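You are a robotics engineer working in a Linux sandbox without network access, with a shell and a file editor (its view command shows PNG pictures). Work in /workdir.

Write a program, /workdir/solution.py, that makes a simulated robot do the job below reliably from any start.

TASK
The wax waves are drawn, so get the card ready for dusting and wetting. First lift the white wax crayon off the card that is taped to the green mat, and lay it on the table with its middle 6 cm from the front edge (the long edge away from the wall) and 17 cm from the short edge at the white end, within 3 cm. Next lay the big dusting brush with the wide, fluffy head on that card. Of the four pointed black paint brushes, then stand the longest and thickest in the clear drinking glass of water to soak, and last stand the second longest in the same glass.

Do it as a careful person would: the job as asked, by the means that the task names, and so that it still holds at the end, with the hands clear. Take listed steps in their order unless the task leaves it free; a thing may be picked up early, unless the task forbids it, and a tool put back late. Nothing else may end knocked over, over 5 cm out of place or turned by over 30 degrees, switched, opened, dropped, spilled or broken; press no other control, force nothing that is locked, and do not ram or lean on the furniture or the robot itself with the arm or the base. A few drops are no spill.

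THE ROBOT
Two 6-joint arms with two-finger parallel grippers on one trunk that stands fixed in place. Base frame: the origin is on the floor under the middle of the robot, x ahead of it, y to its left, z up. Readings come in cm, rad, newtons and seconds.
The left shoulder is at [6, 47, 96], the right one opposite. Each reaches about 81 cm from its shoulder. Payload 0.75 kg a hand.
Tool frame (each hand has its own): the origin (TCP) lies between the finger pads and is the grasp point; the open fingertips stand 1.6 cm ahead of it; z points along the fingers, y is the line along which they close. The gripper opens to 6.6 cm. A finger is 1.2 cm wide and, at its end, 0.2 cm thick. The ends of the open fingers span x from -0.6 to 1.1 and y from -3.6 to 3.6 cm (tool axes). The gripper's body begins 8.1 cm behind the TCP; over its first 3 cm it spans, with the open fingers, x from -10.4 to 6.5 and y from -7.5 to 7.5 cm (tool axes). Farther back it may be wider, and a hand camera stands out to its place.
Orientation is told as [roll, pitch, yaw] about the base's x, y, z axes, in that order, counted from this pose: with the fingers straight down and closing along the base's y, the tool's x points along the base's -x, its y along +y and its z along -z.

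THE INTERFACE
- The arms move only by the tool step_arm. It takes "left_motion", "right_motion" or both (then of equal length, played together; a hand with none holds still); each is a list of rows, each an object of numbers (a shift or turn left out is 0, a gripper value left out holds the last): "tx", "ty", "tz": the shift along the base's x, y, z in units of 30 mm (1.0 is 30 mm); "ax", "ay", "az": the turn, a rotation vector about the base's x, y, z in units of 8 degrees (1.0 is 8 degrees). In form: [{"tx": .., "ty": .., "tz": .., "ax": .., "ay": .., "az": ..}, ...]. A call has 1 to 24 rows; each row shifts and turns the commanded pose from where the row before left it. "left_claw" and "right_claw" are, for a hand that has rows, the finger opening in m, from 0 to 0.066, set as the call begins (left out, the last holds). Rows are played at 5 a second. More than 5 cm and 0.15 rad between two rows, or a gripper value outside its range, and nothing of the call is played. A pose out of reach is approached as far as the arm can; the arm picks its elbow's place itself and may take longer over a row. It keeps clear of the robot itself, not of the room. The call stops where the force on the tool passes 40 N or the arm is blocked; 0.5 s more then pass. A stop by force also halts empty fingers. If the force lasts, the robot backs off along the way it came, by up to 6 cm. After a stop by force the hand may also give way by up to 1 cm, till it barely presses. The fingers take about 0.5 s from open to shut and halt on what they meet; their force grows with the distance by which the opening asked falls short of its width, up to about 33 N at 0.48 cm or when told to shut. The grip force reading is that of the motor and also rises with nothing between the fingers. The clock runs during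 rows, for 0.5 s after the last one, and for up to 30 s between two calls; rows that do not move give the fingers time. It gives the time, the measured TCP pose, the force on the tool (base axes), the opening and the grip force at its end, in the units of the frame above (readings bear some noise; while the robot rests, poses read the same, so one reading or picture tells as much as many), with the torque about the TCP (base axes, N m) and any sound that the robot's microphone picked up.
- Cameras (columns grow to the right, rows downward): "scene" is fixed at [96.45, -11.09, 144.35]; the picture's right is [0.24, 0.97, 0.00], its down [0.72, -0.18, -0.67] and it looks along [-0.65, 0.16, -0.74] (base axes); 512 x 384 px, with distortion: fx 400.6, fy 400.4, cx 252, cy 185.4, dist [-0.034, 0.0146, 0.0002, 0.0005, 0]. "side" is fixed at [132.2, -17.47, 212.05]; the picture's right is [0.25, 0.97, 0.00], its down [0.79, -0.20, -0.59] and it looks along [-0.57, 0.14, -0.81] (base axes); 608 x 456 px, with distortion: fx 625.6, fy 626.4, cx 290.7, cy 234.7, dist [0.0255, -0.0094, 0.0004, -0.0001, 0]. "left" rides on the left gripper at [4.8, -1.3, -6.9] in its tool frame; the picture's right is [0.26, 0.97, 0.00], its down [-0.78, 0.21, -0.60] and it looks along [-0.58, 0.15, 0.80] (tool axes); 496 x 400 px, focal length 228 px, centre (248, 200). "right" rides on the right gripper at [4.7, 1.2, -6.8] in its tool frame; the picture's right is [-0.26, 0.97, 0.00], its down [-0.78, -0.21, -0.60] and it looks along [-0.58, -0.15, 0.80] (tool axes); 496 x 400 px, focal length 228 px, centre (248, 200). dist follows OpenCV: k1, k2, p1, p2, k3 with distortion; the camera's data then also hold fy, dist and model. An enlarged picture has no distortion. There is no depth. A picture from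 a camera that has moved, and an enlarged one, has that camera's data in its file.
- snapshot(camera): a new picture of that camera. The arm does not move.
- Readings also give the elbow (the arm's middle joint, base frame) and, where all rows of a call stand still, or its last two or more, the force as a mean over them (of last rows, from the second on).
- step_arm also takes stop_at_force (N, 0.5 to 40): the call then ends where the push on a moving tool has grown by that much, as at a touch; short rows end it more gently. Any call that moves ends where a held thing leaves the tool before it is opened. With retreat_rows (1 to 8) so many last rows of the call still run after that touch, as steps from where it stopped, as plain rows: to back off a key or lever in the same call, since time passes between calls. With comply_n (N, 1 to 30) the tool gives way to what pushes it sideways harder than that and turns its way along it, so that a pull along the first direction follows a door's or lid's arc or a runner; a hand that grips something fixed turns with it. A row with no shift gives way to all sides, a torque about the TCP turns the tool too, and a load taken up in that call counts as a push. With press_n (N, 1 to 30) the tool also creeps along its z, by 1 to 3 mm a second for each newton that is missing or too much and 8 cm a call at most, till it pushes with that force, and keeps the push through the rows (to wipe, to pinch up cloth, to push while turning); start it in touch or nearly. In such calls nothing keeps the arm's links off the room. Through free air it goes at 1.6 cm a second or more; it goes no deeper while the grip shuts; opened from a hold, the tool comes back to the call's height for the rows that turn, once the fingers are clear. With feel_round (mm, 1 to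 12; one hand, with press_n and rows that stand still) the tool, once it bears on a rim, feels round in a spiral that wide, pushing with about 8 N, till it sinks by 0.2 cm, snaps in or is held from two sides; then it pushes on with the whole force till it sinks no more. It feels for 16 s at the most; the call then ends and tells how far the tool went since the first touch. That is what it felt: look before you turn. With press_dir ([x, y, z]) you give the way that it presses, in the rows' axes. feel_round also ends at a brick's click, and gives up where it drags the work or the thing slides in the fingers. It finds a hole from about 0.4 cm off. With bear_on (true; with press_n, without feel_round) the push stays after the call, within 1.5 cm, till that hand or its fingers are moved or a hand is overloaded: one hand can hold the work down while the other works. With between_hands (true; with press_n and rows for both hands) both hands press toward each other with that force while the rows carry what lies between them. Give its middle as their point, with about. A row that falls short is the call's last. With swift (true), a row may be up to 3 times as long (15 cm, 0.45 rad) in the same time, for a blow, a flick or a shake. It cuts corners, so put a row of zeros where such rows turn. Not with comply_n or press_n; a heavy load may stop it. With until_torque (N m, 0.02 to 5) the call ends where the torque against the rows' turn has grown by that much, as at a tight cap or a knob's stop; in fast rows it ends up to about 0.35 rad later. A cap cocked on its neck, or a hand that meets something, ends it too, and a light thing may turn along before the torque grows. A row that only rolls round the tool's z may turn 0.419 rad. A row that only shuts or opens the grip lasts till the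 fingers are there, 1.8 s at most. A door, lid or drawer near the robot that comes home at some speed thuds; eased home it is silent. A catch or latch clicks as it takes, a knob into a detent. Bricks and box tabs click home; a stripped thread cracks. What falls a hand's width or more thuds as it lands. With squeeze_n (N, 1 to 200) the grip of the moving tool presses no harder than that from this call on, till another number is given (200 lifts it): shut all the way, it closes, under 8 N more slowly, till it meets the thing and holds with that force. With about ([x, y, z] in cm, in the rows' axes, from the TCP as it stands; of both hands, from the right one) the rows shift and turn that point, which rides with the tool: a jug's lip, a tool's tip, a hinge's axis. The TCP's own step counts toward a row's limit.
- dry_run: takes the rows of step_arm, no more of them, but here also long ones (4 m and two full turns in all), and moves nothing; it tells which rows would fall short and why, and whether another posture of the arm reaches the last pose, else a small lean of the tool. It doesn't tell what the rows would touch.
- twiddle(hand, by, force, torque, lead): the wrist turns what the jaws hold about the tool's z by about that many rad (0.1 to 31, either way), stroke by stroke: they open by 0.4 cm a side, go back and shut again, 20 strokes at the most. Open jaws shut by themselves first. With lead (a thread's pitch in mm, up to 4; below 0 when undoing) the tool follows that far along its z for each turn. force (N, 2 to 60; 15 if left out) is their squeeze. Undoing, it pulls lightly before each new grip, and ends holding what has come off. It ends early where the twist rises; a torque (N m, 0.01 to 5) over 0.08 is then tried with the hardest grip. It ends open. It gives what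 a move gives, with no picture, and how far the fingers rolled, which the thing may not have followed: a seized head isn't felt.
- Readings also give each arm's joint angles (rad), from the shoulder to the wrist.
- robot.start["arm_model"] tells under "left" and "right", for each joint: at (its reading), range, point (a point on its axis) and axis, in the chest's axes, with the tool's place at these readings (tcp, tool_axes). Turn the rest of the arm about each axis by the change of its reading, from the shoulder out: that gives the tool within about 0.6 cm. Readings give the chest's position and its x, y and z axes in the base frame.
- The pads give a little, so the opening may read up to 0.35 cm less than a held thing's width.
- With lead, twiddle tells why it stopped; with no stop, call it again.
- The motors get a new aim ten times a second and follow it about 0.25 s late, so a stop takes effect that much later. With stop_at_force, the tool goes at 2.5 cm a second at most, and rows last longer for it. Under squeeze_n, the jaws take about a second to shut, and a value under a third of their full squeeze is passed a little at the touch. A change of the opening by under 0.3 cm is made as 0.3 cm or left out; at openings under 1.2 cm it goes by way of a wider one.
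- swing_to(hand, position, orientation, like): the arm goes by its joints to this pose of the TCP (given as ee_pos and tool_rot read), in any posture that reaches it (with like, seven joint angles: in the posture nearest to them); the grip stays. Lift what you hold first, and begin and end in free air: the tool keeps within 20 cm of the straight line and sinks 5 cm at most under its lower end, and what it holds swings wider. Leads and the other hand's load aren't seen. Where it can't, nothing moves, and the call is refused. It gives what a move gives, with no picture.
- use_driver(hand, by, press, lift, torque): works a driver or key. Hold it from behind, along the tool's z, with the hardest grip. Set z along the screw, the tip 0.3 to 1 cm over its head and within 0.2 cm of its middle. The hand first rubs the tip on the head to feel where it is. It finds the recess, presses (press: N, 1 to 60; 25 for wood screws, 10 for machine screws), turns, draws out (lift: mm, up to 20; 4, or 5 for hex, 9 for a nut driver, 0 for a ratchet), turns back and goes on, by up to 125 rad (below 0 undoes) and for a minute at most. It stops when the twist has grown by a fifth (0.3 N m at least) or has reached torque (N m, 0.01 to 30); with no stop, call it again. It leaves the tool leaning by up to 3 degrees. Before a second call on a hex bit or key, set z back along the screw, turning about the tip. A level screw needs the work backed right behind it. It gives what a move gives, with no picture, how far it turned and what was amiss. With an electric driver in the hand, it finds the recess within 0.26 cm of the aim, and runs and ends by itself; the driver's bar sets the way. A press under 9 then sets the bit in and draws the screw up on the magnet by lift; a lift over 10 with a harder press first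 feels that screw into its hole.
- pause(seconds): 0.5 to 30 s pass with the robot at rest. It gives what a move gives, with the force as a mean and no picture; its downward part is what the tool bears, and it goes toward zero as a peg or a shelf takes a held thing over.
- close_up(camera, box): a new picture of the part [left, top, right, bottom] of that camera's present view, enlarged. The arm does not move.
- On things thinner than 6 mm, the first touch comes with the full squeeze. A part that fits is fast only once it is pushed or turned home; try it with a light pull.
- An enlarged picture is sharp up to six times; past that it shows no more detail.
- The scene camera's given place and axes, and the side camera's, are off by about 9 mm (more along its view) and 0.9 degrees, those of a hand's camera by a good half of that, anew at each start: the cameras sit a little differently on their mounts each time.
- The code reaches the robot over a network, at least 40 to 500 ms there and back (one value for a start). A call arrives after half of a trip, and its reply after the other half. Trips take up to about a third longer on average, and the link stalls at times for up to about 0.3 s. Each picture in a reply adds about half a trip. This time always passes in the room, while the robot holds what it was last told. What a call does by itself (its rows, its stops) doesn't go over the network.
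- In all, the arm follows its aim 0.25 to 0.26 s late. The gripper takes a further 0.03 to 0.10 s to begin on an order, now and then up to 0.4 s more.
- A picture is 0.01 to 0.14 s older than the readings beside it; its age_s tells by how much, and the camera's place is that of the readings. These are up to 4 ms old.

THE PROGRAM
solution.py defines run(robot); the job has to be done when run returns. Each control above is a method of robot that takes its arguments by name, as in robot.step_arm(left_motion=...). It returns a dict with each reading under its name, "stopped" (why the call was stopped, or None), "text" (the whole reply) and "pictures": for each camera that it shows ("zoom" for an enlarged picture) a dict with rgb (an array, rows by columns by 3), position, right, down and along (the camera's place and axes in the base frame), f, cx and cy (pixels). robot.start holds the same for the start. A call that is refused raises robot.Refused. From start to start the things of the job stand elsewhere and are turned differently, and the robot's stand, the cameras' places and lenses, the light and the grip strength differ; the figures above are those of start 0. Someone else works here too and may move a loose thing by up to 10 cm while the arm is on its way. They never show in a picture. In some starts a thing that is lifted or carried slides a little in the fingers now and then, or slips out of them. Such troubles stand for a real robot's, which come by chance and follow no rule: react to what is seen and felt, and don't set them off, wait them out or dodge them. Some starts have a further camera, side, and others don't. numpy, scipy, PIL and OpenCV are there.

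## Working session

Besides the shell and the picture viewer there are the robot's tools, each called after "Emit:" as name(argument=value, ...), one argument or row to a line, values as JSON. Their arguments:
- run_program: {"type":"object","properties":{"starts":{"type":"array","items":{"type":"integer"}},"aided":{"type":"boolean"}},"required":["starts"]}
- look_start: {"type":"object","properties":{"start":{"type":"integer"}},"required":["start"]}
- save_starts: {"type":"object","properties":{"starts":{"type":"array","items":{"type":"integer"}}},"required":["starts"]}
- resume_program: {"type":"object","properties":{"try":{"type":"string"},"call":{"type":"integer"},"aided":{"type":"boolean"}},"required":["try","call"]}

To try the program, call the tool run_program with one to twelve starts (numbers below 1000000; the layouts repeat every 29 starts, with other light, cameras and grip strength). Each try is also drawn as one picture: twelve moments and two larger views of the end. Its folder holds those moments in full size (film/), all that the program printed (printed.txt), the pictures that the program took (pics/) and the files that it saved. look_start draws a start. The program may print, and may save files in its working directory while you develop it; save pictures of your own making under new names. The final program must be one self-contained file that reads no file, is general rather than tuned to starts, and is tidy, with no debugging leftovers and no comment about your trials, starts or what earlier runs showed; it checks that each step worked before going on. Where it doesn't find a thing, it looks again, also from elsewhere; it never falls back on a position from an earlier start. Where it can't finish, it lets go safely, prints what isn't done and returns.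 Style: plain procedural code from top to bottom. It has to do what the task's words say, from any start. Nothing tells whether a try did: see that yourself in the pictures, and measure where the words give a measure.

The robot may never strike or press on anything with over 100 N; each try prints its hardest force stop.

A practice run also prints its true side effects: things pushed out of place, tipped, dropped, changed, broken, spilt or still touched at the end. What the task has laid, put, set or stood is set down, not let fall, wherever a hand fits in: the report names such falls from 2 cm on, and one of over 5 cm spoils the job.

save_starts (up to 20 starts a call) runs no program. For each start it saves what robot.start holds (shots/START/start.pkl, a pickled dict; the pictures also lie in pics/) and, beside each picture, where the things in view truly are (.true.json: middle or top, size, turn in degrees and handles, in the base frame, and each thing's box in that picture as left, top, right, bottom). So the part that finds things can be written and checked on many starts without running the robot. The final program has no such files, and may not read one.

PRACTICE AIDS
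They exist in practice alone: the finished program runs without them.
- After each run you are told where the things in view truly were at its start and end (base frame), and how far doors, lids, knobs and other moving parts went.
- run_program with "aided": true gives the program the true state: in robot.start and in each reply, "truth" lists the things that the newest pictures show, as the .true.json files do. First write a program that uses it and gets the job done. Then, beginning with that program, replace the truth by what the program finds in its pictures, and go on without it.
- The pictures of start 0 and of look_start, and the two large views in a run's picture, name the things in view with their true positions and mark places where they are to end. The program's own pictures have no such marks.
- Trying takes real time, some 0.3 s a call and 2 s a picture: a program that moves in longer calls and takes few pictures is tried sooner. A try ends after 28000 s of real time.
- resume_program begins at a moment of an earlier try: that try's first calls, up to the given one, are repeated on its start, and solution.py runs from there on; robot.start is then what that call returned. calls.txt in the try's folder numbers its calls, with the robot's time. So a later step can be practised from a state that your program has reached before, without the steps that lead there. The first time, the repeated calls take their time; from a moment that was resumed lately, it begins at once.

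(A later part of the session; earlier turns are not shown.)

```bash
cd /workdir; cat src/40_things.py
```

```text
# ---------------------------------------------------------------- the shapes of the things

def table_height(world):
    return world.calibration[2]


def table_inset(world, points):
    """How far points lie inside the table's front and short edges."""
    return seen_from(table_frame(world.calibration), points)[..., :2].min(-1)


def ground_height(world, points):
    """The height of the table or the mat under these points."""
    on_mat = np.all(np.abs(seen_from(mat_frame(world.calibration), points)[..., :2]) < np.divide(MAT_SIZE, 2), -1)
    return table_height(world) + MAT_THICKNESS * on_mat


def length(name):
    return PROFILES[name][-1][0]


def radius_at(name, along):
    """A rod's radius at distances from its middle. A rod's pose has its x axis toward the tip."""
    return np.interp(along + length(name) / 2, *np.array([row[:2] for row in PROFILES[name]]).T)


def rod_points(poses, along):
    return carry(poses, np.outer(along, [1, 0, 0]))


def rod_balls(name, poses):
    along = np.linspace(-0.5, 0.5, 21) * length(name)
    centres = rod_points(poses, along)
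    return np.concatenate([centres, np.broadcast_to(radius_at(name, along)[:, None], centres.shape[:-1] + (1,))], -1)


def rod_pose(middles, ways):
    across = unit(np.cross(UP, ways))
    return frame(np.stack([ways, across, np.cross(ways, across)], -1), middles)


def lying(world, name, middles, yaws):
    """Poses of a rod at rest on the table."""
    height, slope = RESTING[name]
    middles = middles * [1, 1, 0] + (ground_height(world, middles)[:, None] + height) * UP
    return rod_pose(middles, unit(heading(yaws) + slope * UP))


def standing(name, glass, bearings, leans, outward, sideways):
    """Poses of a brush with its tip on the glass's floor, so far off the centre, and its butt toward the bearing."""
    toward = heading(bearings)
    tips = glass[:3, 3] + GLASS_FLOOR * UP - outward[:, None] * toward + sideways[:, None] * np.cross(UP, toward)
    ways = -np.sin(leans)[:, None] * toward - np.cos(leans)[:, None] * UP
    return rod_pose(tips - length(name) / 2 * ways, ways)


def resting_in_glass(name, glass, bearings, twists):
    """Poses of a brush that leans on the rim at these bearings, with its tip at the wall about opposite."""
    tips = glass[:3, 3] + GLASS_FLOOR * UP - 3.1 * heading(bearings + twists)
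    ways = unit(tips - glass[:3, 3] - GLASS_HEIGHT * UP - (3.55 - 1.25 * radius_at(name, 0)) * heading(bearings))
    return rod_pose(tips - length(name) / 2 * ways, ways)


def is_upright(pose):
    return pose[2, 0] < -0.5


def thing_gaps(name, pose, balls):
    """Each ball's gap to a thing. The glass counts as solid."""
    x, y, z = np.moveaxis((balls[..., :3] - pose[:3, 3]) @ pose[:3, :3], -1, 0)
    if name == GLASS:
        return corner_gap(np.hypot(x, y) - GLASS_RIM - 0.4, z - GLASS_HEIGHT - 0.3) - balls[..., 3]
    beyond = np.maximum(np.abs(x) - length(name) / 2, 0)
    return np.sqrt(beyond ** 2 + y ** 2 + z ** 2) - radius_at(name, x) - balls[..., 3]


# ---------------------------------------------------------------- finding the things

def ramp(values, low, high):
    return np.clip((values - low) / (high - low), 0, 1)


def add_channels(world, view):
    """How black, how orange and how dark each pixel is against the table's white, its log brightness and its coolness."""
    table = colours_at(view, on_table(world, *grid(np.arange(1, 47), np.arange(1, 50), [0])))
    table = table[np.isfinite(table[:, 0])]
    if len(table) > 300 or view.camera not in world.whites:
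        world.whites[view.camera] = np.median(table if len(table) > 30 else view.rgb.reshape(-1, 3), 0)
    red, green, blue = cv2.split(cv2.GaussianBlur(view.rgb, (0, 0), 0.6) / world.whites[view.camera].astype(np.float32))
    light, warmth = (red + green + blue) / 3, (red - blue) / (red + blue + 0.05)
    span = int(4 * view.focal / (view.pose[2, 3] - table_height(world))) | 1
    lit = cv2.morphologyEx(cv2.medianBlur(light, 5), cv2.MORPH_CLOSE, np.ones((span, span)))
    shade, plain = light / np.clip(cv2.blur(lit, (5, 5)), 0.6, 1.15), ramp(green - red, 0.16, 0.08)
    channels = np.stack([ramp(shade, 0.68, 0.38) * plain * ramp(red - blue, 0.24, 0.12), ramp(warmth, 0.15, 0.3),
                         ramp(shade, 0.95, 0.3) * plain, np.log(light + 0.1),
                         cv2.GaussianBlur((green + blue - 2 * red) / (light + 0.1), (0, 0), 1.2)], -1)
    view.channels = np.where(view.hidden[..., None], np.nan, channels).astype(np.float32)


def sample(view, points, channel):
    return view.channels[pixel_index(view, project(view, points)) + (channel,)]


def rod_samples(view, name, poses, along, channels):
    """A channel's mean across the rod at each place along it, and its two values beside the rod."""
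    offsets = np.outer(np.maximum(radius_at(name, along), 0.15), [-0.5, 0, 0.5, -1, 1]) + [0, 0, 0, -0.3, 0.3]
    across = unit(np.cross(poses[:, :3, 0], poses[:, :3, 3] - view.pose[:3, 3]))
    values = sample(view, rod_points(poses, along)[:, :, None] + offsets[..., None] * across[:, None, None], channels)
    return values[..., :3].mean(-1), values[..., 3:]


def brush_evidence(view, name, poses, count):
    """How well a view bears out a brush at these poses, and how much of it shows, both as shares of the whole."""
    profile = PROFILES[name]
    distances = np.linspace(profile[0][0] + 0.1, length(name) - 0.5, count)
    looks = np.array([row[2] for row in profile])[np.searchsorted([row[0] for row in profile], distances) - 1]
    inside, beside = rod_samples(view, name, poses, distances - length(name) / 2, looks[:, :1].astype(int))
    painted = looks[:, 3] < 0
    scores = np.clip(looks[:, 1] * inside + looks[:, 2] * beside.max(-1) + looks[:, 3], painted - 2.0, painted * 1.0)
    return np.nansum(scores, -1) / painted.sum(), np.isfinite(scores[:, painted]).mean(-1)


def crayon_evidence(view, name, poses, count):
    """The same for the crayon, which is white on white: by the likeness of its two printed bands."""
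    along = np.linspace(-3.9, 3.9, count)
    inside, beside = rod_samples(view, name, poses, along, 3)
    rows = np.concatenate([inside[..., None], beside], -1)
    shown = np.isfinite(rows).all(-1, keepdims=True)
    rows = np.where(shown, rows, 0)
    rows = shown * (rows - rows.sum(1, keepdims=True) / np.maximum(shown.sum(1, keepdims=True), 1))
    rows, ink = gaussian_filter1d(rows, count / 35, 1), gaussian_filter1d(np.interp(np.abs(along), *CRAYON_PRINT), count / 35)
    likeness = rows[..., 0] @ unit(ink.mean() - ink) / np.sqrt((rows ** 2).sum((1, 2)) + 0.002 * count)
    share = np.where(shown.mean((1, 2)) > 0.8, 1, 0)
    return (2.5 * likeness - 1.3) * share, share


def rod_evidence(view, name, poses, count=50):
    return (crayon_evidence if name == CRAYON else brush_evidence)(view, name, poses, count)


def fit_rod(view, name, pose, spread, pivot=0.0):
    """The pose near this one that fits best. The spread is in the rod's axes, with turns about a point along it."""
    spread, hinge = np.array(spread) + 1e-9, frame(np.eye(3), [pivot, 0, 0])

    def poses(changes):
        return pose @ hinge @ nudge(changes) @ np.linalg.inv(hinge)

    best = poses(climb(lambda changes: rod_evidence(view, name, poses(changes))[0] - 0.003 * dot(changes / spread, changes / spread), spread))
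    score, shown = np.ravel(rod_evidence(view, name, best[None]))
    return SimpleNamespace(pose=best, quality=score / max(shown, 0.5), shown=shown)


def lying_candidates(world, view, name):
    """Poses on the table that put a brush's middle on a black line, or the crayon's band on a dark spot."""
    cells = on_table(world, *grid(np.arange(-2, 60, 0.3), np.arange(-2, 56, 0.3), [RESTING[name][0] + 0.1]))
    ring = cells[:, None] + (1.2 if name == CRAYON else 1.8) * heading(np.arange(8) * np.pi / 4)
    if name == CRAYON:
        spots, anchor = cells[sample(view, cells, 2) - np.sort(sample(view, ring, 2))[:, -2] > 0.12], 2.4
    else:
        spots, anchor = cells[sample(view, cells, 0) - np.sort(sample(view, ring, 0))[:, 4] > 0.5], 0.0
    spot, yaws = grid(np.arange(0, len(spots), len(spots) // 400 + 1), np.radians(np.arange(0, 360, 5))).T
    return lying(world, name, spots[spot.astype(int)] - anchor * heading(yaws), yaws)


def overlaps(things, name, poses):
    """Whether a rod at these poses would lie in the place of another one."""
    balls = rod_balls(name, poses)
    shares = [(thing_gaps(other, pose, balls) < -0.1).mean(-1) for other, pose in things.items() if other not in (name, GLASS)]
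    return np.sum(shares, 0) > 0.3 if shares else np.zeros(len(poses), bool)


def best_fits(view, name, poses, spread, count):
    """Fits from the best of these poses that lie apart from each other."""
    poses, fits = poses[np.argsort(-rod_evidence(view, name, poses)[0])], []
    while len(poses) and len(fits) < count:
        fits.append(fit_rod(view, name, poses[0], spread))
        poses = poses[np.linalg.norm(poses[:, :3, 3] - poses[0, :3, 3], axis=1) > 4]
    return fits


def has_better_rival(world, view, name, fit):
    """Whether a brush of another size explains this place better. A smaller one must do so clearly."""
    for rival in {DUSTER, THICK, MEDIUM, THIN} - {name} if name != CRAYON else ():
        shifts, flips = grid(np.arange(-3, 3.1, 0.5), [0, np.pi]).T
        poses = lying(world, rival, rod_points(fit.pose, shifts), yaw_of(fit.pose) + flips)
        quality = best_fits(view, rival, poses, LYING_SPREAD, 1)[0].quality
        NOTE(world, "  rival", name[:14], rival[:14], fit.quality, quality, quiet=quality < fit.quality - 0.15)
        if quality > fit.quality + 0.12 * (radius_at(rival, 0) < radius_at(name, 0)):
            return True
    return False


def closer_view(world, view, points):
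    closer = take_view(world, view.camera, points)
    place_view(world, closer, view.wobble)
    add_channels(world, closer)
    return closer


def search_lying(world, view, name):
    """The best fit of a rod anywhere on the table that a closer look bears out, or None."""
    poses = lying_candidates(world, view, name)
    poses = poses[np.argsort(-rod_evidence(view, name, poses, 16)[0])[:800]]
    fits = best_fits(view, name, poses[~overlaps(world.things, name, poses)], LYING_SPREAD, 3)
    for fit in sorted(fits, key=lambda fit: -fit.quality * fit.shown):
        if fit.quality > GOOD_FIT - 0.1 and fit.shown > 0.6:
            closer = closer_view(world, view, rod_points(fit.pose, np.array([-0.7, 0.7]) * length(name)))
            fit = fit_rod(closer, name, fit.pose, LYING_SPREAD)
            if fit.quality > GOOD_FIT and not has_better_rival(world, closer, name, fit):
                return fit
            NOTE(world, "  refused", view.camera, fit=fit, name=name)
    return None


def search_standing(world, view, name):
    """The best fit of a paint brush at rest in the glass, clear of the other one's picture; or None."""
    bearings, twists = grid(np.radians(np.arange(0, 360, 3)), np.radians(np.arange(-64, 65, 8))).T
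    poses = resting_in_glass(name, world.things[GLASS], bearings, twists)
    scores = rod_evidence(view, name, poses)[0] - 0.1 * twists ** 2
    for other, pose in world.things.items():
        if other == name and is_upright(pose):
            scores -= 0.02 * np.linalg.norm(poses[:, :3, 3] - pose[:3, 3], axis=1)
        elif other == THICK and is_upright(pose):
            scores -= blocked_share(view.pose[:3, 3], rod_points(poses, np.arange(-9, 3)), rod_balls(other, pose), 0)
    best = poses[np.argmax(scores)]
    fit = fit_rod(view, name, best, STANDING_SPREAD)
    NOTE(world, "  standing", view.camera, fit=SimpleNamespace(pose=best, quality=fit.quality, shown=fit.shown), name=name)
    return best if fit.quality * fit.shown > 0.3 else None


def glass_evidence(view, places, count=32):
    """How well a view shows the glass's dark rim and its bluish water at these places, and how much shows."""
    ring = heading(np.arange(count) * 2 * np.pi / count)[:, None]
    rim = ring * (GLASS_RIM + np.array([[0], [-0.45], [0.45]])) + GLASS_HEIGHT * UP
    water = ring * (WATER_RADIUS + np.array([[-0.5], [0.5]])) + WATER_LEVEL * UP
    light, cool = sample(view, places[:, None, None] + rim, 3), sample(view, places[:, None, None] + water, 4)
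    ridge = np.clip((light[..., 1:].min(-1) - light[..., 0]) / 0.2, -0.3, 1)
    tint = np.clip((cool[..., 0] - cool[..., 1]) / 0.08, -1, 1) * (cool[..., 0] < 0.5)
    return (2 * np.nansum(ridge, -1) + np.nansum(tint, -1)) / (3 * count), np.isfinite(ridge).mean(-1)


def fit_glass(view, place):
    place = place + climb(lambda shifts: glass_evidence(view, place + shifts)[0], np.array([0.4, 0.4, 0]), 120)
    score, shown = np.ravel(glass_evidence(view, place[None]))
    return SimpleNamespace(pose=frame(np.eye(3), place), quality=1.3 * score / max(shown, 0.5), shown=shown)


def search_glass(world, view):
    places = on_table(world, *grid(np.arange(0, 50, 0.4), np.arange(0, 45, 0.4), [0]))
    fit = fit_glass(view, places[glass_evidence(view, places, 16)[0].argmax()])
    return fit if fit.quality > GOOD_FIT and fit.shown > 0.6 else None


def locate(world, views, name, wanted):
    """A thing's pose on the table in the first view that shows it, near its last place or else anywhere; or None."""
    known, gone = world.things.get(name), wanted
    for view in views if known is not None and not is_upright(known) else ():
        fit = fit_glass(view, known[:3, 3]) if name == GLASS else fit_rod(view, name, known, LYING_SPREAD)
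        NOTE(world, "  follow", view.camera, fit=fit, name=name, quiet=fit.quality > GOOD_FIT + 0.1 or fit.shown < 0.5)
        if fit.shown > 0.5 and fit.quality > GOOD_FIT + 0.1:
            return fit.pose
        gone = gone or fit.shown > 0.7
    for view in views if gone else ():
        fit = search_glass(world, view) if name == GLASS else search_lying(world, view, name)
        NOTE(world, "  search", view.camera, fit=fit, name=name)
        if fit:
            return fit.pose
    return None


def soaking(world):
    return {name for name, pose in world.things.items() if is_upright(pose)}


def update_things(world, views, wanted):
    """Bring the poses of the things on the table up to date, and tell which of the wanted ones don't show."""
    missing = set(wanted)
    for name in THINGS:
        pose = None if world.load and name == world.load.name else locate(world, views, name, name in wanted)
        if pose is not None:
            for brush in soaking(world) if name == GLASS else ():
                world.things[brush] = shifted(world.things[brush], (pose - world.things[GLASS])[:3, 3])
            world.things[name] = pose
            missing.discard(name)
    return missing
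```

```bash
cd /workdir; cat src/50_plan.py
```

```text
# ---------------------------------------------------------------- keeping clear

def other_hand(hand):
    return HANDS[1 - HANDS.index(hand)]


def arm_balls(arm, pose, width):
    return np.concatenate(arm_parts(arm, pose, width)[:-1], -2)


def present_balls(world, hand):
    return np.concatenate(arm_parts(world.arms[hand], tool_pose(world, hand), opening(world, hand)))


def corner_gap(first, second):
    """Signed distance from the region in which both measures are negative."""
    return np.hypot(np.maximum(first, 0), np.maximum(second, 0)) + np.minimum(np.maximum(first, second), 0)


def fixed_gaps(world, hand, balls):
    """Each ball's gap to the robot's stand, the furniture at the sides and the other arm, less a reserve."""
    x, y, z, radius = np.moveaxis(balls, -1, 0)
    other = present_balls(world, other_hand(hand))[::-3]
    arm = (cdist(balls[..., :3].reshape(-1, 3), other[:, :3]) - other[:, 3]).min(1).reshape(x.shape)
    return np.minimum.reduce([corner_gap(x - STAND_FRONT, z - STAND_TOP) - 1, arm - 4,
                              corner_gap(FREE_SIDEWAYS - np.abs(y), z - FURNITURE_TOP)]) - radius


def gaps(world, hand, balls, ignore=(), table=True):
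    """The least gap between a set of balls and everything round them."""
    least = fixed_gaps(world, hand, balls)
    if table:
        least = np.minimum(least, balls[..., 2] - balls[..., 3] - table_height(world))
    for name, pose in world.things.items():
        if name not in ignore:
            least = np.minimum(least, thing_gaps(name, pose, balls))
    return least.min(-1)


def shortfall(value, wanted):
    """A cost that rises from 0 at the wanted value to 1 at nothing."""
    return np.maximum(1 - value / wanted, 0) ** 2


def scene_eye(world):
    return np.array(world.robot.start["pictures"]["scene"]["position"])


def travel(world, hand, goal):
    """Take the hand, with what it holds, through free air to this pose along the clearest of several arcs."""
    arm = world.arms[hand]
    start, end = arm_angles(arm, tool_pose(world, hand)), arm_angles(arm, goal)
    time = np.linspace(0, 1, 41)[:, None]
    smooth, arch = time ** 2 * (3 - 2 * time), np.sin(np.pi * time) ** 0.6
    lifts, timings = grid([0, 0.06, 0.12, 0.2, 0.3, 0.45, 0.6], [0, -1, 1]).T[..., None, None]
    shares = smooth + timings * smooth * (1 - smooth) * [-1, -1, -1, 1, 1, 1]
    paths = start + shares * (end - start) - lifts * arch * np.eye(6)[1]
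    poses = arm_chain(arm, paths)[2]
    balls = arm_balls(arm, poses, opening(world, hand))
    costs = 4 * lifts.ravel() + 0.1 * np.abs(timings.ravel())
    if world.load and world.load.hand == hand:
        rods = poses @ world.load.hold
        balls = np.concatenate([balls, rod_balls(world.load.name, rods)], -2)
        costs = costs + 5 * (table_inset(world, rods[..., :3, 3]) < 4).mean(-1)
    clear = gaps(world, hand, balls)
    best = np.argmin(costs + 3 * shortfall(clear, 4).sum(-1))
    if clear[best].min() < min(0, clear[best, 0] - 0.3):
        raise Trouble("there is no free way for the %s hand" % hand)
    follow(world, hand, paths[best], 2.5 if world.load else 4.0)


# ---------------------------------------------------------------- places to look from

def viewpoints(arm, eyes, target):
    """Tool poses, in all rolls, that bring the target over or between the finger tips as seen from each of these places."""
    eye, roll, tilt = grid(np.arange(len(eyes)), np.arange(16) * np.pi / 8, [0.22, 0.42]).T
    eyes = eyes[eye.astype(int)]
    ways = unit(target - eyes)
    across = unit(np.cross([1.0, 0.1, 0.0], ways))
    axes = np.stack([np.cross(across, ways), across, ways], -1) @ turn_about(2, roll) @ turn_about(1, tilt)
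    poses = frame(axes, eyes - axes @ arm.mount[:3, 3])
    return poses[joint_room(arm, arm_angles(arm, poses)) > 0.15]


def viewing_costs(world, hand, poses, points):
    """The costs of a cramped posture, of a long way to it and of points that the hand's camera would not see."""
    arm = world.arms[hand]
    angles, cameras, balls = arm_angles(arm, poses), poses @ arm.mount, arm_balls(arm, poses, OPEN)
    local, clear = seen_from(cameras, points), gaps(world, hand, balls)
    unseen = np.any(np.abs(local[..., :2]) > local[..., 2:] * [1.0, 0.8], -1).mean(-1)
    for cover in (balls[:, :2 * len(FINGER_BALLS)], present_balls(world, other_hand(hand))):
        unseen += blocked_share(cameras[:, :3, 3], points, cover)
    costs = 3 * shortfall(joint_room(arm, angles), 0.5) + 5 * shortfall(clear, 4) + 4 * unseen
    return np.where(clear > 1, costs + 0.1 * np.abs(angles - read_angles(world, hand)).sum(-1), np.inf)


def watch(world, hand, points):
    """Park the hand at its side, open and out of the fixed camera's way, with its own camera on these points."""
    arm = world.arms[hand]
    poses = viewpoints(arm, grid([22, 30, 38], np.sign(arm.shoulder[1]) * np.array([35, 41]), [110, 118]), points.mean(0))
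    costs = viewing_costs(world, hand, poses, points) + 8 * blocked_share(scene_eye(world), points, arm_balls(arm, poses, OPEN))
    if not np.isfinite(costs.min()):
        raise Trouble("the %s hand has no free place to wait in" % hand)
    if np.abs(arm_angles(arm, poses[np.argmin(costs)]) - read_angles(world, hand)).max() > 0.12:
        travel(world, hand, poses[np.argmin(costs)])
    if opening(world, hand) < OPEN - 0.5:
        set_opening(world, hand, OPEN, 1)


def inspect(world, hands, points, earlier):
    """Bring one of these hands over the table, to see the points against its white in a posture unlike the earlier ones."""
    target, options = points.mean(0), []
    for hand in hands:
        arm = world.arms[hand]
        poses = viewpoints(arm, target + grid(np.arange(-24, 19, 6), np.arange(-18, 19, 6), [30]), target)
        eyes = carry(poses, arm.mount[None, :3, 3])
        behind = eyes + (points - eyes) * (eyes[..., 2:] - table_height(world)) / (eyes[..., 2:] - points[:, 2:])
        costs = viewing_costs(world, hand, poses, points) + np.linalg.norm(eyes[:, 0] - target, axis=1) / 8
        costs += 5 * (table_inset(world, behind) < 1).mean(-1)
        for angles in earlier[hand]:
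            costs += 4 * shortfall(np.linalg.norm((arm_angles(arm, poses) - angles) * [2, 2, 1.5, 1.5, 1.5, 0.7], axis=1), 3)
        options += [(cost, hand, pose) for cost, pose in zip(costs, poses) if np.isfinite(cost)]
    if not options:
        raise Trouble("there is no free place to look from")
    _, hand, pose = min(options, key=lambda option: option[0])
    travel(world, hand, pose)
    earlier[hand].append(read_angles(world, hand))
    return hand


# ---------------------------------------------------------------- grips and deliveries

def backed_off(poses, distance):
    return shifted(poses, -np.asarray(distance)[..., None] * poses[..., :3, 2])


def grip_poses(world, name, grips):
    """For grips (place along the rod, pitch toward its tip, roll, half turn): tool poses with the finger tips
    on the ground, and the rod's poses in the tool's axes."""
    along, pitch, roll, half_turn = grips.T
    rods = world.things[name] @ frame(turn_about(0, roll), np.zeros(3))
    axes = rods[:, :3, :3] @ turn_about(1, np.pi - pitch) @ turn_about(2, half_turn)
    places = rod_points(world.things[name], along)
    poses = frame(axes, places - axes @ FINGER_TIP)
    tips = FINGER_BALLS[:2]
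    lowest = (carry(poses, tips[:, :3] * [1, 0, 1])[..., 2] - tips[:, 3]).min(1) - (radius_at(name, along) + 0.1) * np.abs(axes[:, 2, 1])
    bite = (lowest - ground_height(world, places)) / -axes[:, 2, 2]
    poses = backed_off(poses, -np.clip(bite, 0.1, 1.3))
    return poses, np.linalg.inv(poses) @ rods


def grip_width(name, along):
    return 2 * radius_at(name, along)


def reach_costs(arm, poses):
    room = joint_room(arm, arm_angles(arm, poses))
    return np.where(room > 0.06, 5 * shortfall(room, 0.6), np.inf)


def gap_costs(gap, wanted):
    return np.where(gap > -0.15, 4 * shortfall(gap, wanted), np.inf)


def hand_gaps(world, hand, poses, width, ignore):
    """The gap round the arm, whose fingers alone may touch the table."""
    balls = arm_balls(world.arms[hand], poses, width)
    above = (balls[..., 2] - balls[..., 3])[..., 2 * len(FINGER_BALLS):].min(-1) - table_height(world)
    return np.minimum(gaps(world, hand, balls, ignore, table=False), above - 1)


def grip_options(world, hand, name):
    """Grips that this hand can reach, with their costs."""
    pitches, rolls = np.radians([0, 10, -10, 20, -20, 28, -28, 36, -36, 44, -44]), np.radians([0, 8, -8, 15, -15, 20, -20, 23, -23, 26, -26, 30, -30])
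    grips = grid(GRIP_PLACES[name], pitches, rolls, [0, np.pi])
    poses = grip_poses(world, name, grips)[0]
    arm, place = world.arms[hand], grips[:, 0] - GRIP_PLACES[name][0]
    costs = 0.1 * place ** 2 + (grips[:, 1] / 0.55) ** 4 + (grips[:, 1] / 0.9) ** 2 + (grips[:, 2] / 0.25) ** 2
    costs += reach_costs(arm, poses) + 0.3 * reach_costs(arm, backed_off(poses, HOVER))
    keep = np.argsort(costs)[:min(400, np.isfinite(costs).sum())]
    grips, poses, costs = grips[keep], poses[keep], costs[keep]
    width = grip_width(name, GRIP_PLACES[name][0]) + GRIP_PLAY
    down = np.min([hand_gaps(world, hand, backed_off(poses, back), width, [name]) for back in (0, HOVER / 2)], 0)
    over = hand_gaps(world, hand, backed_off(poses, HOVER), OPEN, [name])
    lifted = gaps(world, hand, rod_balls(name, shifted(world.things[name], -HOVER / 2 * poses[:, :3, 2])), [name])
    costs += gap_costs(down, 1.5) + 0.5 * gap_costs(over, 2) + 0.5 * shortfall(lifted, 1)
    return [SimpleNamespace(hand=hand, grip=grip, cost=cost) for grip, cost in zip(grips, costs) if np.isfinite(cost)]


def crayon_goal(world):
    return on_table(world, CRAYON_GOAL + (0,))[0]


def crayon_miss(world, poses):
    """How far the crayon's middle may be from its goal; it lies a little to either side of the label's middle."""
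    return np.linalg.norm((rod_points(poses, [-0.6, 0.6]) - crayon_goal(world))[..., :2], axis=-1).max(-1)


def crayon_places(world):
    """Poses round the crayon's goal, as near to it as the things that lie there allow."""
    distance, bearing, yaw = grid([0, 0.8, 1.4, 1.8, 2.1, 2.3], np.arange(16) * np.pi / 8, np.arange(36) * np.pi / 18).T
    poses = lying(world, CRAYON, crayon_goal(world) + distance[:, None] * heading(bearing), yaw)
    balls = rod_balls(CRAYON, poses)
    gap = np.min([thing_gaps(name, pose, balls).min(-1) for name, pose in world.things.items() if name != CRAYON], 0)
    costs = 0.5 * crayon_miss(world, poses) ** 2 + 9 * ramp(crayon_miss(world, poses), 2.1, 2.9) + 2 * gap_costs(gap, 2.5) + 4 * shortfall(table_inset(world, balls[..., :3]).min(-1), 2)
    keep = np.argsort(np.where((distance == 0) & (bearing > 0), np.inf, costs))[:300]
    return poses[keep], costs[keep]


def duster_places(world):
    """Poses along the card that bring both the belly and the head of the dusting brush onto it."""
    mat = mat_frame(world.calibration)
    back, aside, yaw = grid([1, 2, 2.8], [0, -1.2, 1.2], np.arange(36) * np.pi / 18).T
    ways = heading(yaw_of(mat) + yaw)
    poses = lying(world, DUSTER, mat[:3, 3] - back[:, None] * ways + aside[:, None] * np.cross(UP, ways), yaw_of(mat) + yaw)
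    return poses, 0.6 * (back - 2) ** 2 + 0.5 * aside ** 2 + 6 * np.cos(yaw) ** 2


def brush_places(world, name):
    """Poses of a paint brush that leans in the glass much as it will rest there."""
    styles = np.array([[0.52, 2.2, 0, 0], [0.45, 1.8, 1.4, 0.5], [0.45, 1.8, -1.4, 0.5], [0.35, 1.7, 0, 1],
                       [0.3, 1.2, 1.7, 2], [0.3, 1.2, -1.7, 2]])  # lean, outward, sideways, cost
    style, bearing = grid(np.arange(len(styles)), np.arange(24) * np.pi / 12).T
    lean, outward, sideways, costs = styles[style.astype(int)].T
    poses = shifted(standing(name, world.things[GLASS], bearing, lean, outward, sideways), 0.3 * UP)
    if name == THICK and MEDIUM in world.things:
        butts = world.things[GLASS][:3, 3] + 10 * heading(bearing)
        costs = costs + 4 * shortfall(np.linalg.norm(butts - rod_points(world.things[MEDIUM], GRIP_PLACES[MEDIUM][:1]), axis=1), 22)
    return poses, costs


def entry_shifts(name, rods):
    """From where a rod is to end to where its way down begins: for a paint brush, with its tip over the glass's middle."""
    if name not in (THICK, MEDIUM):
        return np.broadcast_to(5 * UP, rods[..., :3, 3].shape)
    return (GLASS_HEIGHT - GLASS_FLOOR + 2) * UP - 5.2 * rods[..., :3, 0] * [1, 1, 0]


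def plan_delivery(world, hand, name, hold, near=None):
    """The best pose for the rod at its goal, rolled as the hand would have it, and its cost."""
    arm, in_glass = world.arms[hand], name in (THICK, MEDIUM)
    rods, costs = brush_places(world, name) if in_glass else crayon_places(world) if name == CRAYON else duster_places(world)
    rolls = np.arange(24) * np.pi / 12 if in_glass else np.radians([0, 8, -8, 16, -16, 24, -24])
    rods = (rods[:, None] @ frame(turn_about(0, rolls), np.zeros(3))).reshape(-1, 4, 4)
    costs = (costs[:, None] + (0 if in_glass else (rolls / 0.3) ** 2) + 0 * rolls).ravel()
    poses, shifts = rods @ np.linalg.inv(hold), entry_shifts(name, rods)
    costs += reach_costs(arm, poses) + 0.5 * reach_costs(arm, shifted(poses, shifts)) + 2 * ramp(poses[:, 2, 2], -0.6, 0.1) ** 2
    if near is not None:
        costs += 0.3 * np.abs(arm_angles(arm, shifted(poses, shifts)) - near).sum(-1)
    for stage, count in enumerate((500, 60)):
        keep = np.argsort(costs)[:min(count, np.isfinite(costs).sum())]
        rods, poses, shifts, costs = rods[keep], poses[keep], shifts[keep], costs[keep]
        if not len(keep):
            return None, np.inf
        if stage == 0:
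            costs += gap_costs(hand_gaps(world, hand, poses, 2.2, [name]), 2)
            costs += 0.5 * shortfall(gaps(world, hand, rod_balls(name, rods), [name, GLASS], table=False), 0.8)
    way = [shifted(poses, shifts), shifted(poses, shifts / 2), backed_off(poses, HOVER / 2), backed_off(poses, HOVER)]
    costs += gap_costs(np.min([hand_gaps(world, hand, pose, 3, [name]) for pose in way], 0), 2)
    costs += 0.3 * reach_costs(arm, way[-1])
    lowered = np.concatenate([rod_balls(name, shifted(rods, share * shifts)) for share in (0, 0.25, 0.5, 0.75, 1)], 1)
    costs += 1.5 * shortfall(gaps(world, hand, lowered, [name, GLASS], table=False), 0.8)
    if in_glass:
        costs += 1.5 * blocked_share(scene_eye(world), rod_points(way[0] @ hold, np.linspace(0, 9, 5)), arm_balls(arm, way[0], 1))
    best = np.argmin(costs)
    return rods[best], costs[best]


def plan_grip(world, name):
    """The hand and the grip that serve best both for taking the rod and for delivering it."""
    options = sorted(grip_options(world, "left", name) + grip_options(world, "right", name), key=lambda option: option.cost)
    best, least, deliveries = None, np.inf, {}
    for option in options:
        kind = (option.hand, *option.grip[[0, 1, 3]])
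        if option.cost > least - 1 or kind in deliveries or len(deliveries) >= (24 if best else 80):
            continue
        deliveries[kind] = plan_delivery(world, option.hand, name, grip_poses(world, name, option.grip[None])[1][0])[1]
        if option.cost + deliveries[kind] < least:
            best, least = option, option.cost + deliveries[kind]
    if best is None:
        raise Trouble("no hand can take the %s to its place" % name)
    return best
```

```bash
cd /workdir; cat src/60_look.py src/70_job.py dev/recorder.py dev/edit.py dev/n.sh dev/show.py dev/logs.py
```

```text
# ---------------------------------------------------------------- looking

def work_area(world):
    return on_table(world, *grid(np.linspace(-2, 48, 6), np.linspace(-2, 44, 6), [0]))


def park(world, points):
    for hand in sorted(HANDS, key=lambda hand: tool_pose(world, hand)[2, 3]):
        watch(world, hand, points)


def survey(world):
    """Find the table and calibrate all three cameras on it."""
    world.calibration[2] = USUAL_TABLE_HEIGHT
    park(world, grid(np.linspace(22, 70, 6), np.linspace(-28, 28, 6), [USUAL_TABLE_HEIGHT]))
    for camera in CAMERAS:
        view = take_view(world, camera)
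        site = find_site(view)
        if site is not None:
            world.calibration[SITE] = site
            if calibrate_on_site(world, view):
                break
    else:
        raise Trouble("the table with the green mat was not found")
    earlier = {hand: [] for hand in HANDS}
    for hand in HANDS:
        on_fingers, on_site = False, 0
        for place in [(24, 10, 0), (34, 14, 0), (20, 8, 0), (34, 14, 0), (24, 22, 0), (30, 16, 0)]:
            inspect(world, [hand], on_table(world, place), earlier)
            view = take_view(world, hand)
            on_fingers = on_fingers or calibrate_on_fingers(world, view)
            on_site += calibrate_on_site(world, view)
            if on_fingers and on_site >= 4:
                break
        watch(world, hand, work_area(world))


def follow_mat(world, view):
    """The mat lies loose: take its place anew from this view, and search for it if it has gone far."""
    world.covariance[MAT, MAT] += np.array([0.6, 0.6, 0.03]) ** 2
    if calibrate_on_site(world, view):
        return
    mat = find_mat(view, table_height(world))
    if mat is not None:
        eye, before = view.pose[:3, 3], world.calibration[MAT]
        middle = eye + (mat[:3, 3] - eye) * (table_height(world) - eye[2]) / (mat[2, 3] - eye[2])
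        world.calibration[MAT] = mat_numbers(world.calibration, frame(mat[:3, :3], middle))
        if not calibrate_on_site(world, view):
            world.calibration[MAT] = before


def look(world, cameras, points):
    """New views of these points, each set right by the table's edges where they show."""
    views = [take_view(world, camera, points) for camera in cameras]
    for view in views:
        if view.camera == "scene":
            follow_mat(world, view)
        else:
            calibrate_on_site(world, view)
        add_channels(world, view)
    return views


def look_in_glass(world, brushes, earlier):
    """Which of these paint brushes a look from over the glass shows standing in it."""
    points = world.things[GLASS][:3, 3] + grid([0], [0], [1, 5, 9, 13, 17])
    points = np.concatenate([rod_points(world.things[name], np.arange(-10, 11, 4)) for name in soaking(world)] or [points])
    hand, found = inspect(world, HANDS, points, earlier), set()
    view = look(world, [hand], None)[0]
    for name in (THICK, MEDIUM):
        pose = search_standing(world, view, name) if name in brushes else None
        if pose is not None:
            world.things[name] = pose
            found.add(name)
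    watch(world, hand, work_area(world))
    return found


def look_round(world):
    """Find all things with the hands parked, look from elsewhere for any that don't show, and tell which are missing."""
    area, earlier, in_glass = work_area(world), {hand: [] for hand in HANDS}, soaking(world)
    park(world, area)
    missing = update_things(world, look(world, CAMERAS, np.r_[area, area[:14] + 9 * UP]), set(THINGS) - in_glass) | in_glass
    for place in [(12, 12, 0), (36, 16, 0), (16, 36, 0), (24, 8, 0)]:
        if missing & world.handled & {THICK, MEDIUM}:
            missing -= look_in_glass(world, missing, earlier)
        if not missing:
            break
        hand = inspect(world, HANDS, on_table(world, place), earlier)
        missing = update_things(world, look(world, ["scene", hand], None), missing)
        watch(world, hand, area)
    return missing


def largest_shift(before, after):
    return max(np.abs(rod_points(before[name], [-5, 5]) - rod_points(after[name], [-5, 5])).max() for name in before)


def measure_hold(world, views):
    """Find how the held rod sits in the fingers, in which it may have slid or turned."""
    load = world.load
    tool = tool_pose(world, load.hand)
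    pivot = np.linalg.inv(load.hold)[0, 3]
    slides, swings = grid(np.arange(-3, 3.1, 0.5), np.arange(-0.6, 0.61, 0.04)).T
    hinge = frame(np.eye(3), rod_points(load.hold, [pivot])[0])
    holds = hinge @ frame(turn_about(1, swings), np.zeros(3)) @ np.linalg.inv(hinge) @ shifted(load.hold, slides[:, None] * load.hold[:3, 0])
    fits = []
    for view in views:
        scores = rod_evidence(view, load.name, tool @ holds)[0] - 0.01 * np.abs(slides) - 0.15 * np.abs(swings)
        fits.append(fit_rod(view, load.name, tool @ holds[np.argmax(scores)], HELD_SPREAD, pivot))
        NOTE(world, "hold", view.camera, slides[np.argmax(scores)], swings[np.argmax(scores)], fit=fits[-1], name=load.name)
    NOTE(world, "assumed", fit=SimpleNamespace(pose=tool @ load.hold, quality=0, shown=0), name=load.name)
    fit = max(fits, key=lambda fit: fit.quality * fit.shown)
    if fit.quality * fit.shown > 0.25:
        load.hold = np.linalg.inv(tool) @ fit.pose


# ---------------------------------------------------------------- the steps

def is_holding(world, hand):
    return 0.15 < opening(world, hand) < 2.6


def check_load(world):
    if not is_holding(world, world.load.hand):
        raise Trouble("the %s has left the fingers" % world.load.name)


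def approach(world, name):
    """Bring an open hand over the rod and see from there exactly how it lies."""
    plan = plan_grip(world, name)
    NOTE(world, "plan", name, plan.hand, plan.grip[0], np.degrees(plan.grip[1:]), plan.cost)
    travel(world, plan.hand, backed_off(grip_poses(world, name, plan.grip[None])[0][0], HOVER))
    before = dict(world.things)
    views = look(world, ["scene"], work_area(world)) + look(world, [plan.hand], None)
    missing = update_things(world, views, {name})
    if name in missing or largest_shift(before, world.things) > 1.5:
        raise Trouble("something has moved while the hand was on its way")
    place_view(world, views[1])
    fit = fit_rod(views[1], name, world.things[name], LYING_SPREAD)
    NOTE(world, "own", fit=fit, name=name)
    if fit.quality > GOOD_FIT / 2:
        world.things[name] = fit.pose
    return plan


def pick_up(world, name):
    """Take the rod with the finger tips lightly on the table, and lift it."""
    plan = approach(world, name)
    hand, (pose, hold) = plan.hand, np.concatenate(grip_poses(world, name, plan.grip[None]))
    set_opening(world, hand, grip_width(name, plan.grip[0]) + GRIP_PLAY, 1)
    slide(world, hand, backed_off(pose, [4, 1.8, -PRESS]))
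    set_opening(world, hand, 0, squeeze_n=SQUEEZE)
    NOTE(world, "shut", hand, "off", (tool_pose(world, hand) - pose)[:3, 3], opening(world, hand), world.reading[hand + "_grip_force"])
    world.load = SimpleNamespace(hand=hand, name=name, hold=hold, origin=world.things.pop(name))
    world.handled.add(name)
    check_load(world)
    slide(world, hand, [backed_off(pose, HOVER)], pressing=True)
    check_load(world)


def release(world):
    """Open the fingers a little, let the rod come to rest between them and draw the hand back."""
    hand, name = world.load.hand, world.load.name
    pose = tool_pose(world, hand)
    world.things[name], world.load = pose @ world.load.hold, None
    set_opening(world, hand, opening(world, hand) + RELEASE_PLAY, 5)
    slide(world, hand, [backed_off(pose, HOVER)], pressing=True)


def deliver(world):
    """Carry the held rod to over its place, look again from there, set it down and let go."""
    load = world.load
    hand, name, near = load.hand, load.name, None
    in_glass = name in (THICK, MEDIUM)
    for _ in range(5):
        rod, _ = plan_delivery(world, hand, name, load.hold, near)
        if rod is None:
            raise Trouble("the %s can't be brought to its place" % name)
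        pose, shift = rod @ np.linalg.inv(load.hold), entry_shifts(name, rod)
        entry = shifted(pose, shift)
        if near is not None and np.abs(rod_points(entry @ load.hold, [-10, 10]) - rod_points(tool_pose(world, hand) @ load.hold, [-10, 10])).max() < 3:
            break
        travel(world, hand, entry)
        check_load(world)
        near, points = read_angles(world, hand), rod_points(entry @ load.hold, np.linspace(-12, 12, 7))
        if in_glass:
            watch(world, other_hand(hand), points)
        views = look(world, ["scene", other_hand(hand)], work_area(world)) + look(world, [hand], None)
        if update_things(world, views, {GLASS} if in_glass else set()) & {GLASS} and in_glass:
            raise Trouble("the glass does not show")
        if in_glass:
            measure_hold(world, look(world, ["scene", other_hand(hand)], points))
    else:
        raise Trouble("the place for the %s keeps changing" % name)
    slide(world, hand, [entry, shifted(pose, 0.6 * shift), shifted(pose, 0.25 * shift), shifted(pose, 0 if in_glass else -PRESS * UP)])
    check_load(world)
    NOTE(world, "release", name=name, fit=SimpleNamespace(pose=tool_pose(world, hand) @ load.hold, quality=0, shown=0))
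    release(world)


def recover(world):
    """After a trouble, lay down what is still held and lift the hands clear."""
    load = world.load
    if load and is_holding(world, load.hand):
        pose = load.origin @ np.linalg.inv(load.hold)
        travel(world, load.hand, backed_off(pose, HOVER))
        slide(world, load.hand, backed_off(pose, [2, -PRESS]))
        release(world)
    world.load = None
    for hand in HANDS:
        pose = tool_pose(world, hand)
        if gaps(world, hand, present_balls(world, hand)[:2 * len(FINGER_BALLS)]) < 3:
            slide(world, hand, [backed_off(pose, HOVER)])


def is_done(world, name):
    pose = world.things[name]
    if name == CRAYON:
        return crayon_miss(world, pose) < CRAYON_TOLERANCE - 0.15
    if name == DUSTER:
        places = seen_from(mat_frame(world.calibration), rod_points(pose, [-1, 4]))
        return np.all(np.abs(places[:, :2]) < np.divide(CARD_SIZE, 2) - 1)
    return is_upright(pose)


def run(robot):
    world = SimpleNamespace(robot=robot, reading=robot.start, arms={hand: describe_arm(robot.start, hand) for hand in HANDS},
                            calibration=np.zeros(len(CALIBRATION_SPREAD)), covariance=np.diag(CALIBRATION_SPREAD ** 2),
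                            leads={hand: np.zeros(6) for hand in HANDS}, aims={}, things={}, whites={}, handled=set(), load=None)
    open_steps = list(STEPS)
    try:
        survey(world)
        for attempt in range(ATTEMPTS + 1):
            missing = look_round(world)
            NOTE(world, "round", missing, all=True)
            open_steps = [name for name in STEPS if name not in world.things or not is_done(world, name)]
            if not open_steps or attempt == ATTEMPTS:
                break
            if open_steps[0] in missing:
                raise Trouble("the %s was not found" % open_steps[0])
            try:
                pick_up(world, open_steps[0])
                deliver(world)
            except Trouble as trouble:
                print("Trying again, as %s." % trouble)
                recover(world)
    except (Trouble, robot.Refused) as trouble:
        print("Giving up, as %s." % trouble)
    print("Not done: " + "; ".join(STEPS[name] for name in open_steps) + "." if open_steps else "The job is done.")


# ================================================================ development recorder
import pickle, time, traceback
LOG = dict(views=[], moves=[], notes=[], truth={})
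np.set_printoptions(suppress=True, linewidth=200, precision=2)
_run, _make_view, _print = run, make_view, print
NOTES = open("notes.txt", "w")


def print(*words, **options):
    if "file" not in options:
        _print(*words, file=NOTES, flush=True)
    _print(*words, **options)


class Spy:
    def __init__(self, robot):
        self._robot, self.start, self.count, self.Refused = robot, robot.start, 0, robot.Refused
        self.note(robot.start)

    def note(self, reply):
        if reply.get("truth"):
            LOG["truth"] = {t["name"]: t for t in reply["truth"] if "centre" in t}

    def __getattr__(self, name):
        def call(**arguments):
            reply = getattr(self._robot, name)(**arguments)
            self.count += 1
            self.note(reply)
            if name not in ("close_up", "snapshot"):
                LOG["moves"].append(dict(call=self.count, name=name, arguments=arguments, reply={k: v for k, v in reply.items() if k != "pictures"}))
                if reply.get("stopped"):
                    print("   call", self.count, "STOPPED", reply["stopped"])
            return reply
        return call


def make_view(world, camera, picture):
    view = _make_view(world, camera, picture)
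    LOG["world"] = world
    LOG["views"].append(dict(call=world.robot.count, view=view, truth=LOG["truth"], reading={k: v for k, v in world.reading.items() if k != "pictures"},
                             calibration=world.calibration.copy(), covariance=world.covariance.copy(), things=dict(world.things),
                             load=world.load and SimpleNamespace(**vars(world.load))))
    return view


TRUE_NAMES = {CRAYON: 'white wax crayon', DUSTER: 'soft dusting brush', THICK: 'thick paint brush', MEDIUM: 'medium paint brush', GLASS: 'brush glass'}


def against_truth(world, name, pose):
    t = LOG["truth"].get(TRUE_NAMES[name])
    if t is None:
        return "at %s way %s" % (pose[:3, 3], pose[:3, 0])
    ref = [t for t in world.robot.start["truth"] if t["name"] in ('small craft mat', 'watercolour card')][0]
    A = abs(ref["yaw"] + 90) < 5
    true_table = frame(turn_about(2, np.radians(-90 if A else -45)), (22, 20, 76) if A else (22.63, 8.485, 76))
    mine = true_table @ np.linalg.inv(table_frame(world.calibration)) @ pose
    error = mine[:3, 3] - t["centre"] + (4.6 * UP if name == GLASS else 0)
    if name == GLASS:
        return "err %s" % error
    return "err(rod axes) %s yaw %.1f/%s pitch %.1f/%s" % (error @ mine[:3, :3], np.degrees(np.arctan2(mine[1, 0], mine[0, 0])), t.get("yaw"), np.degrees(np.arcsin(mine[2, 0])), t.get("tilt"))


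def NOTE(world, *words, fit=None, name=None, all=False, quiet=False):
    if quiet:
        return
    words = [round(float(w), 2) if isinstance(w, float) else w for w in words]
    if name:
        words += [name[:14], "none" if fit is None else "q %.2f shown %.2f %s" % (fit.quality, fit.shown, against_truth(world, name, fit.pose))]
    print("[%d v%d %.0fs]" % (world.robot.count, len(LOG["views"]), world.reading["clock"]), *words, file=NOTES, flush=True)
    if all:
        for name, pose in world.things.items():
            print("      ", name[:14], against_truth(world, name, pose), file=NOTES, flush=True)


def run(robot):
    began = time.process_time()
    try:
        _run(Spy(robot))
    except Exception:
        print(traceback.format_exc())
    print("cpu", round(time.process_time() - began, 1), "pictures", len(LOG["views"]))
    world = LOG.pop("world", None)
    for entry in LOG["views"]:
        view = entry["view"]
        entry["view"] = {k: v for k, v in vars(view).items() if k in ("camera", "given", "focal", "centre", "angles", "pose")}
        entry["view"]["png"] = cv2.imencode(".png", view.rgb.astype(np.uint8))[1]
    LOG["start"] = robot.start
    LOG["calibration"] = None if world is None else world.calibration
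    pickle.dump(LOG, open("log.pkl", "wb"))
def sub(p,*pairs):
    p='/workdir/'+p; s=open(p).read()
    for a,b in pairs:
        assert s.count(a)==1,(p,a,s.count(a)); s=s.replace(a,b)
    open(p,'w').write(s)
def between(p,a,b,new):
    p='/workdir/'+p; s=open(p).read(); i=s.index(a); j=s.index(b,i+1) if b else len(s)
    open(p,'w').write(s[:i]+new+s[j:])
#!/bin/bash
# n.sh run [from] [to]: notes without the lists
cut -c1-150 /workdir/runs/$1/notes.txt | sed 's/(rod axes)//; s/  */ /g; s/\[ /[/g' | grep -v "^ " | sed -n "${2:-1},${3:-400}p"
"""show.py run i j ...: montage of logged views with the believed things drawn"""
from logs import *
S=load(); L=open_log(sys.argv[1]); ims=[]; labs=[]
plain='-p' in sys.argv
for i in [int(a) for a in sys.argv[2:] if not a.startswith('-p')]:
    e=L['views'][i]; w=world_at(S,L,i); v=view_at(S,L,i,w); v.pose=e['view']['pose']; S.mask_robot(w,v); im=bgr(v,not plain)
    if not plain:
        T=dict(w.things)
        if w.load: T[w.load.name]=S.tool_pose(w,w.load.hand)@w.load.hold
        for n,P in T.items():
            pts=S.heading(np.linspace(0,6.28,16))*3.85+[0,0,9.1] if n=='glass' else np.outer(np.linspace(-.5,.5,5),[S.length(n),0,0])
            dots(S,im,v,S.carry(P,pts))
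    ims.append(im); labs.append(f"{i} {v.camera}")
n=len(ims); montage(ims,'dev/m1.png',min(n,3) if n!=4 else 2,1.0 if n>2 else 1.4,labs)
from load import *
import cv2, truth as TR
from montage import montage
np.set_printoptions(suppress=True,linewidth=200,precision=2)
NAMES={'white wax crayon':'white crayon','soft dusting brush':'dusting brush','thick paint brush':'longest paint brush','medium paint brush':'second longest paint brush','brush glass':'glass','thin paint brush':'third longest paint brush'}
def open_log(run): return pickle.load(open(f'/workdir/runs/{run}/log.pkl','rb'))
def world_at(S,L,i,final=False):
    e=L['views'][i]; w=bare_world(S,L['start']); w.reading=e['reading']; w.calibration=(L['calibration'] if final else e['calibration']).copy(); w.covariance=e['covariance'].copy() if 'covariance' in e else np.linalg.inv(e['certainty'])
    w.things=dict(e['things']); w.load=e['load']; w.robot=S.SimpleNamespace(start=L['start']); return w
def picture(e):
    v=e['view']; G=v['given']
    return dict(rgb=cv2.imdecode(v['png'],1),right=G[:3,0],down=G[:3,1],along=G[:3,2],position=G[:3,3],f=v['focal'],cx=v['centre'][0],cy=v['centre'][1])
def view_at(S,L,i,w=None):
    e=L['views'][i]; w=w or world_at(S,L,i); return S.make_view(w,e['view']['camera'],picture(e))
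def true_table(L):
    t=[t for t in L['start']['truth'] if t['name'] in ('small craft mat','watercolour card')][0]
    A=abs(t['yaw']+90)<5; a=np.radians(-90 if A else -45); c=(22,20,76) if A else (22.63,8.485,76)
    T=np.eye(4); T[:2,:2]=[[np.cos(a),-np.sin(a)],[np.sin(a),np.cos(a)]]; T[:3,3]=c; return T
def true_pose(S,t):
    yaw=np.radians(t['yaw']); return S.frame(S.turn_about(2,yaw),np.array(t['centre'],float))
def to_mine(S,L,w): return S.table_frame(w.calibration)@np.linalg.inv(true_table(L))
def bgr(v,hidden=True):
    im=v.rgb[...,::-1].astype(np.uint8).copy()
    if hidden:
        c=cv2.findContours(v.hidden.astype(np.uint8),cv2.RETR_LIST,cv2.CHAIN_APPROX_NONE)[0]; cv2.drawContours(im,c,-1,(255,0,255),1)
    return im
def dots(S,im,v,pts,col=(0,0,255),r=1):
    for p in S.project(v,np.asarray(pts).reshape(-1,3)):
        if np.all(np.abs(p)<5000): cv2.circle(im,(int(p[0]),int(p[1])),r,col,-1)
```

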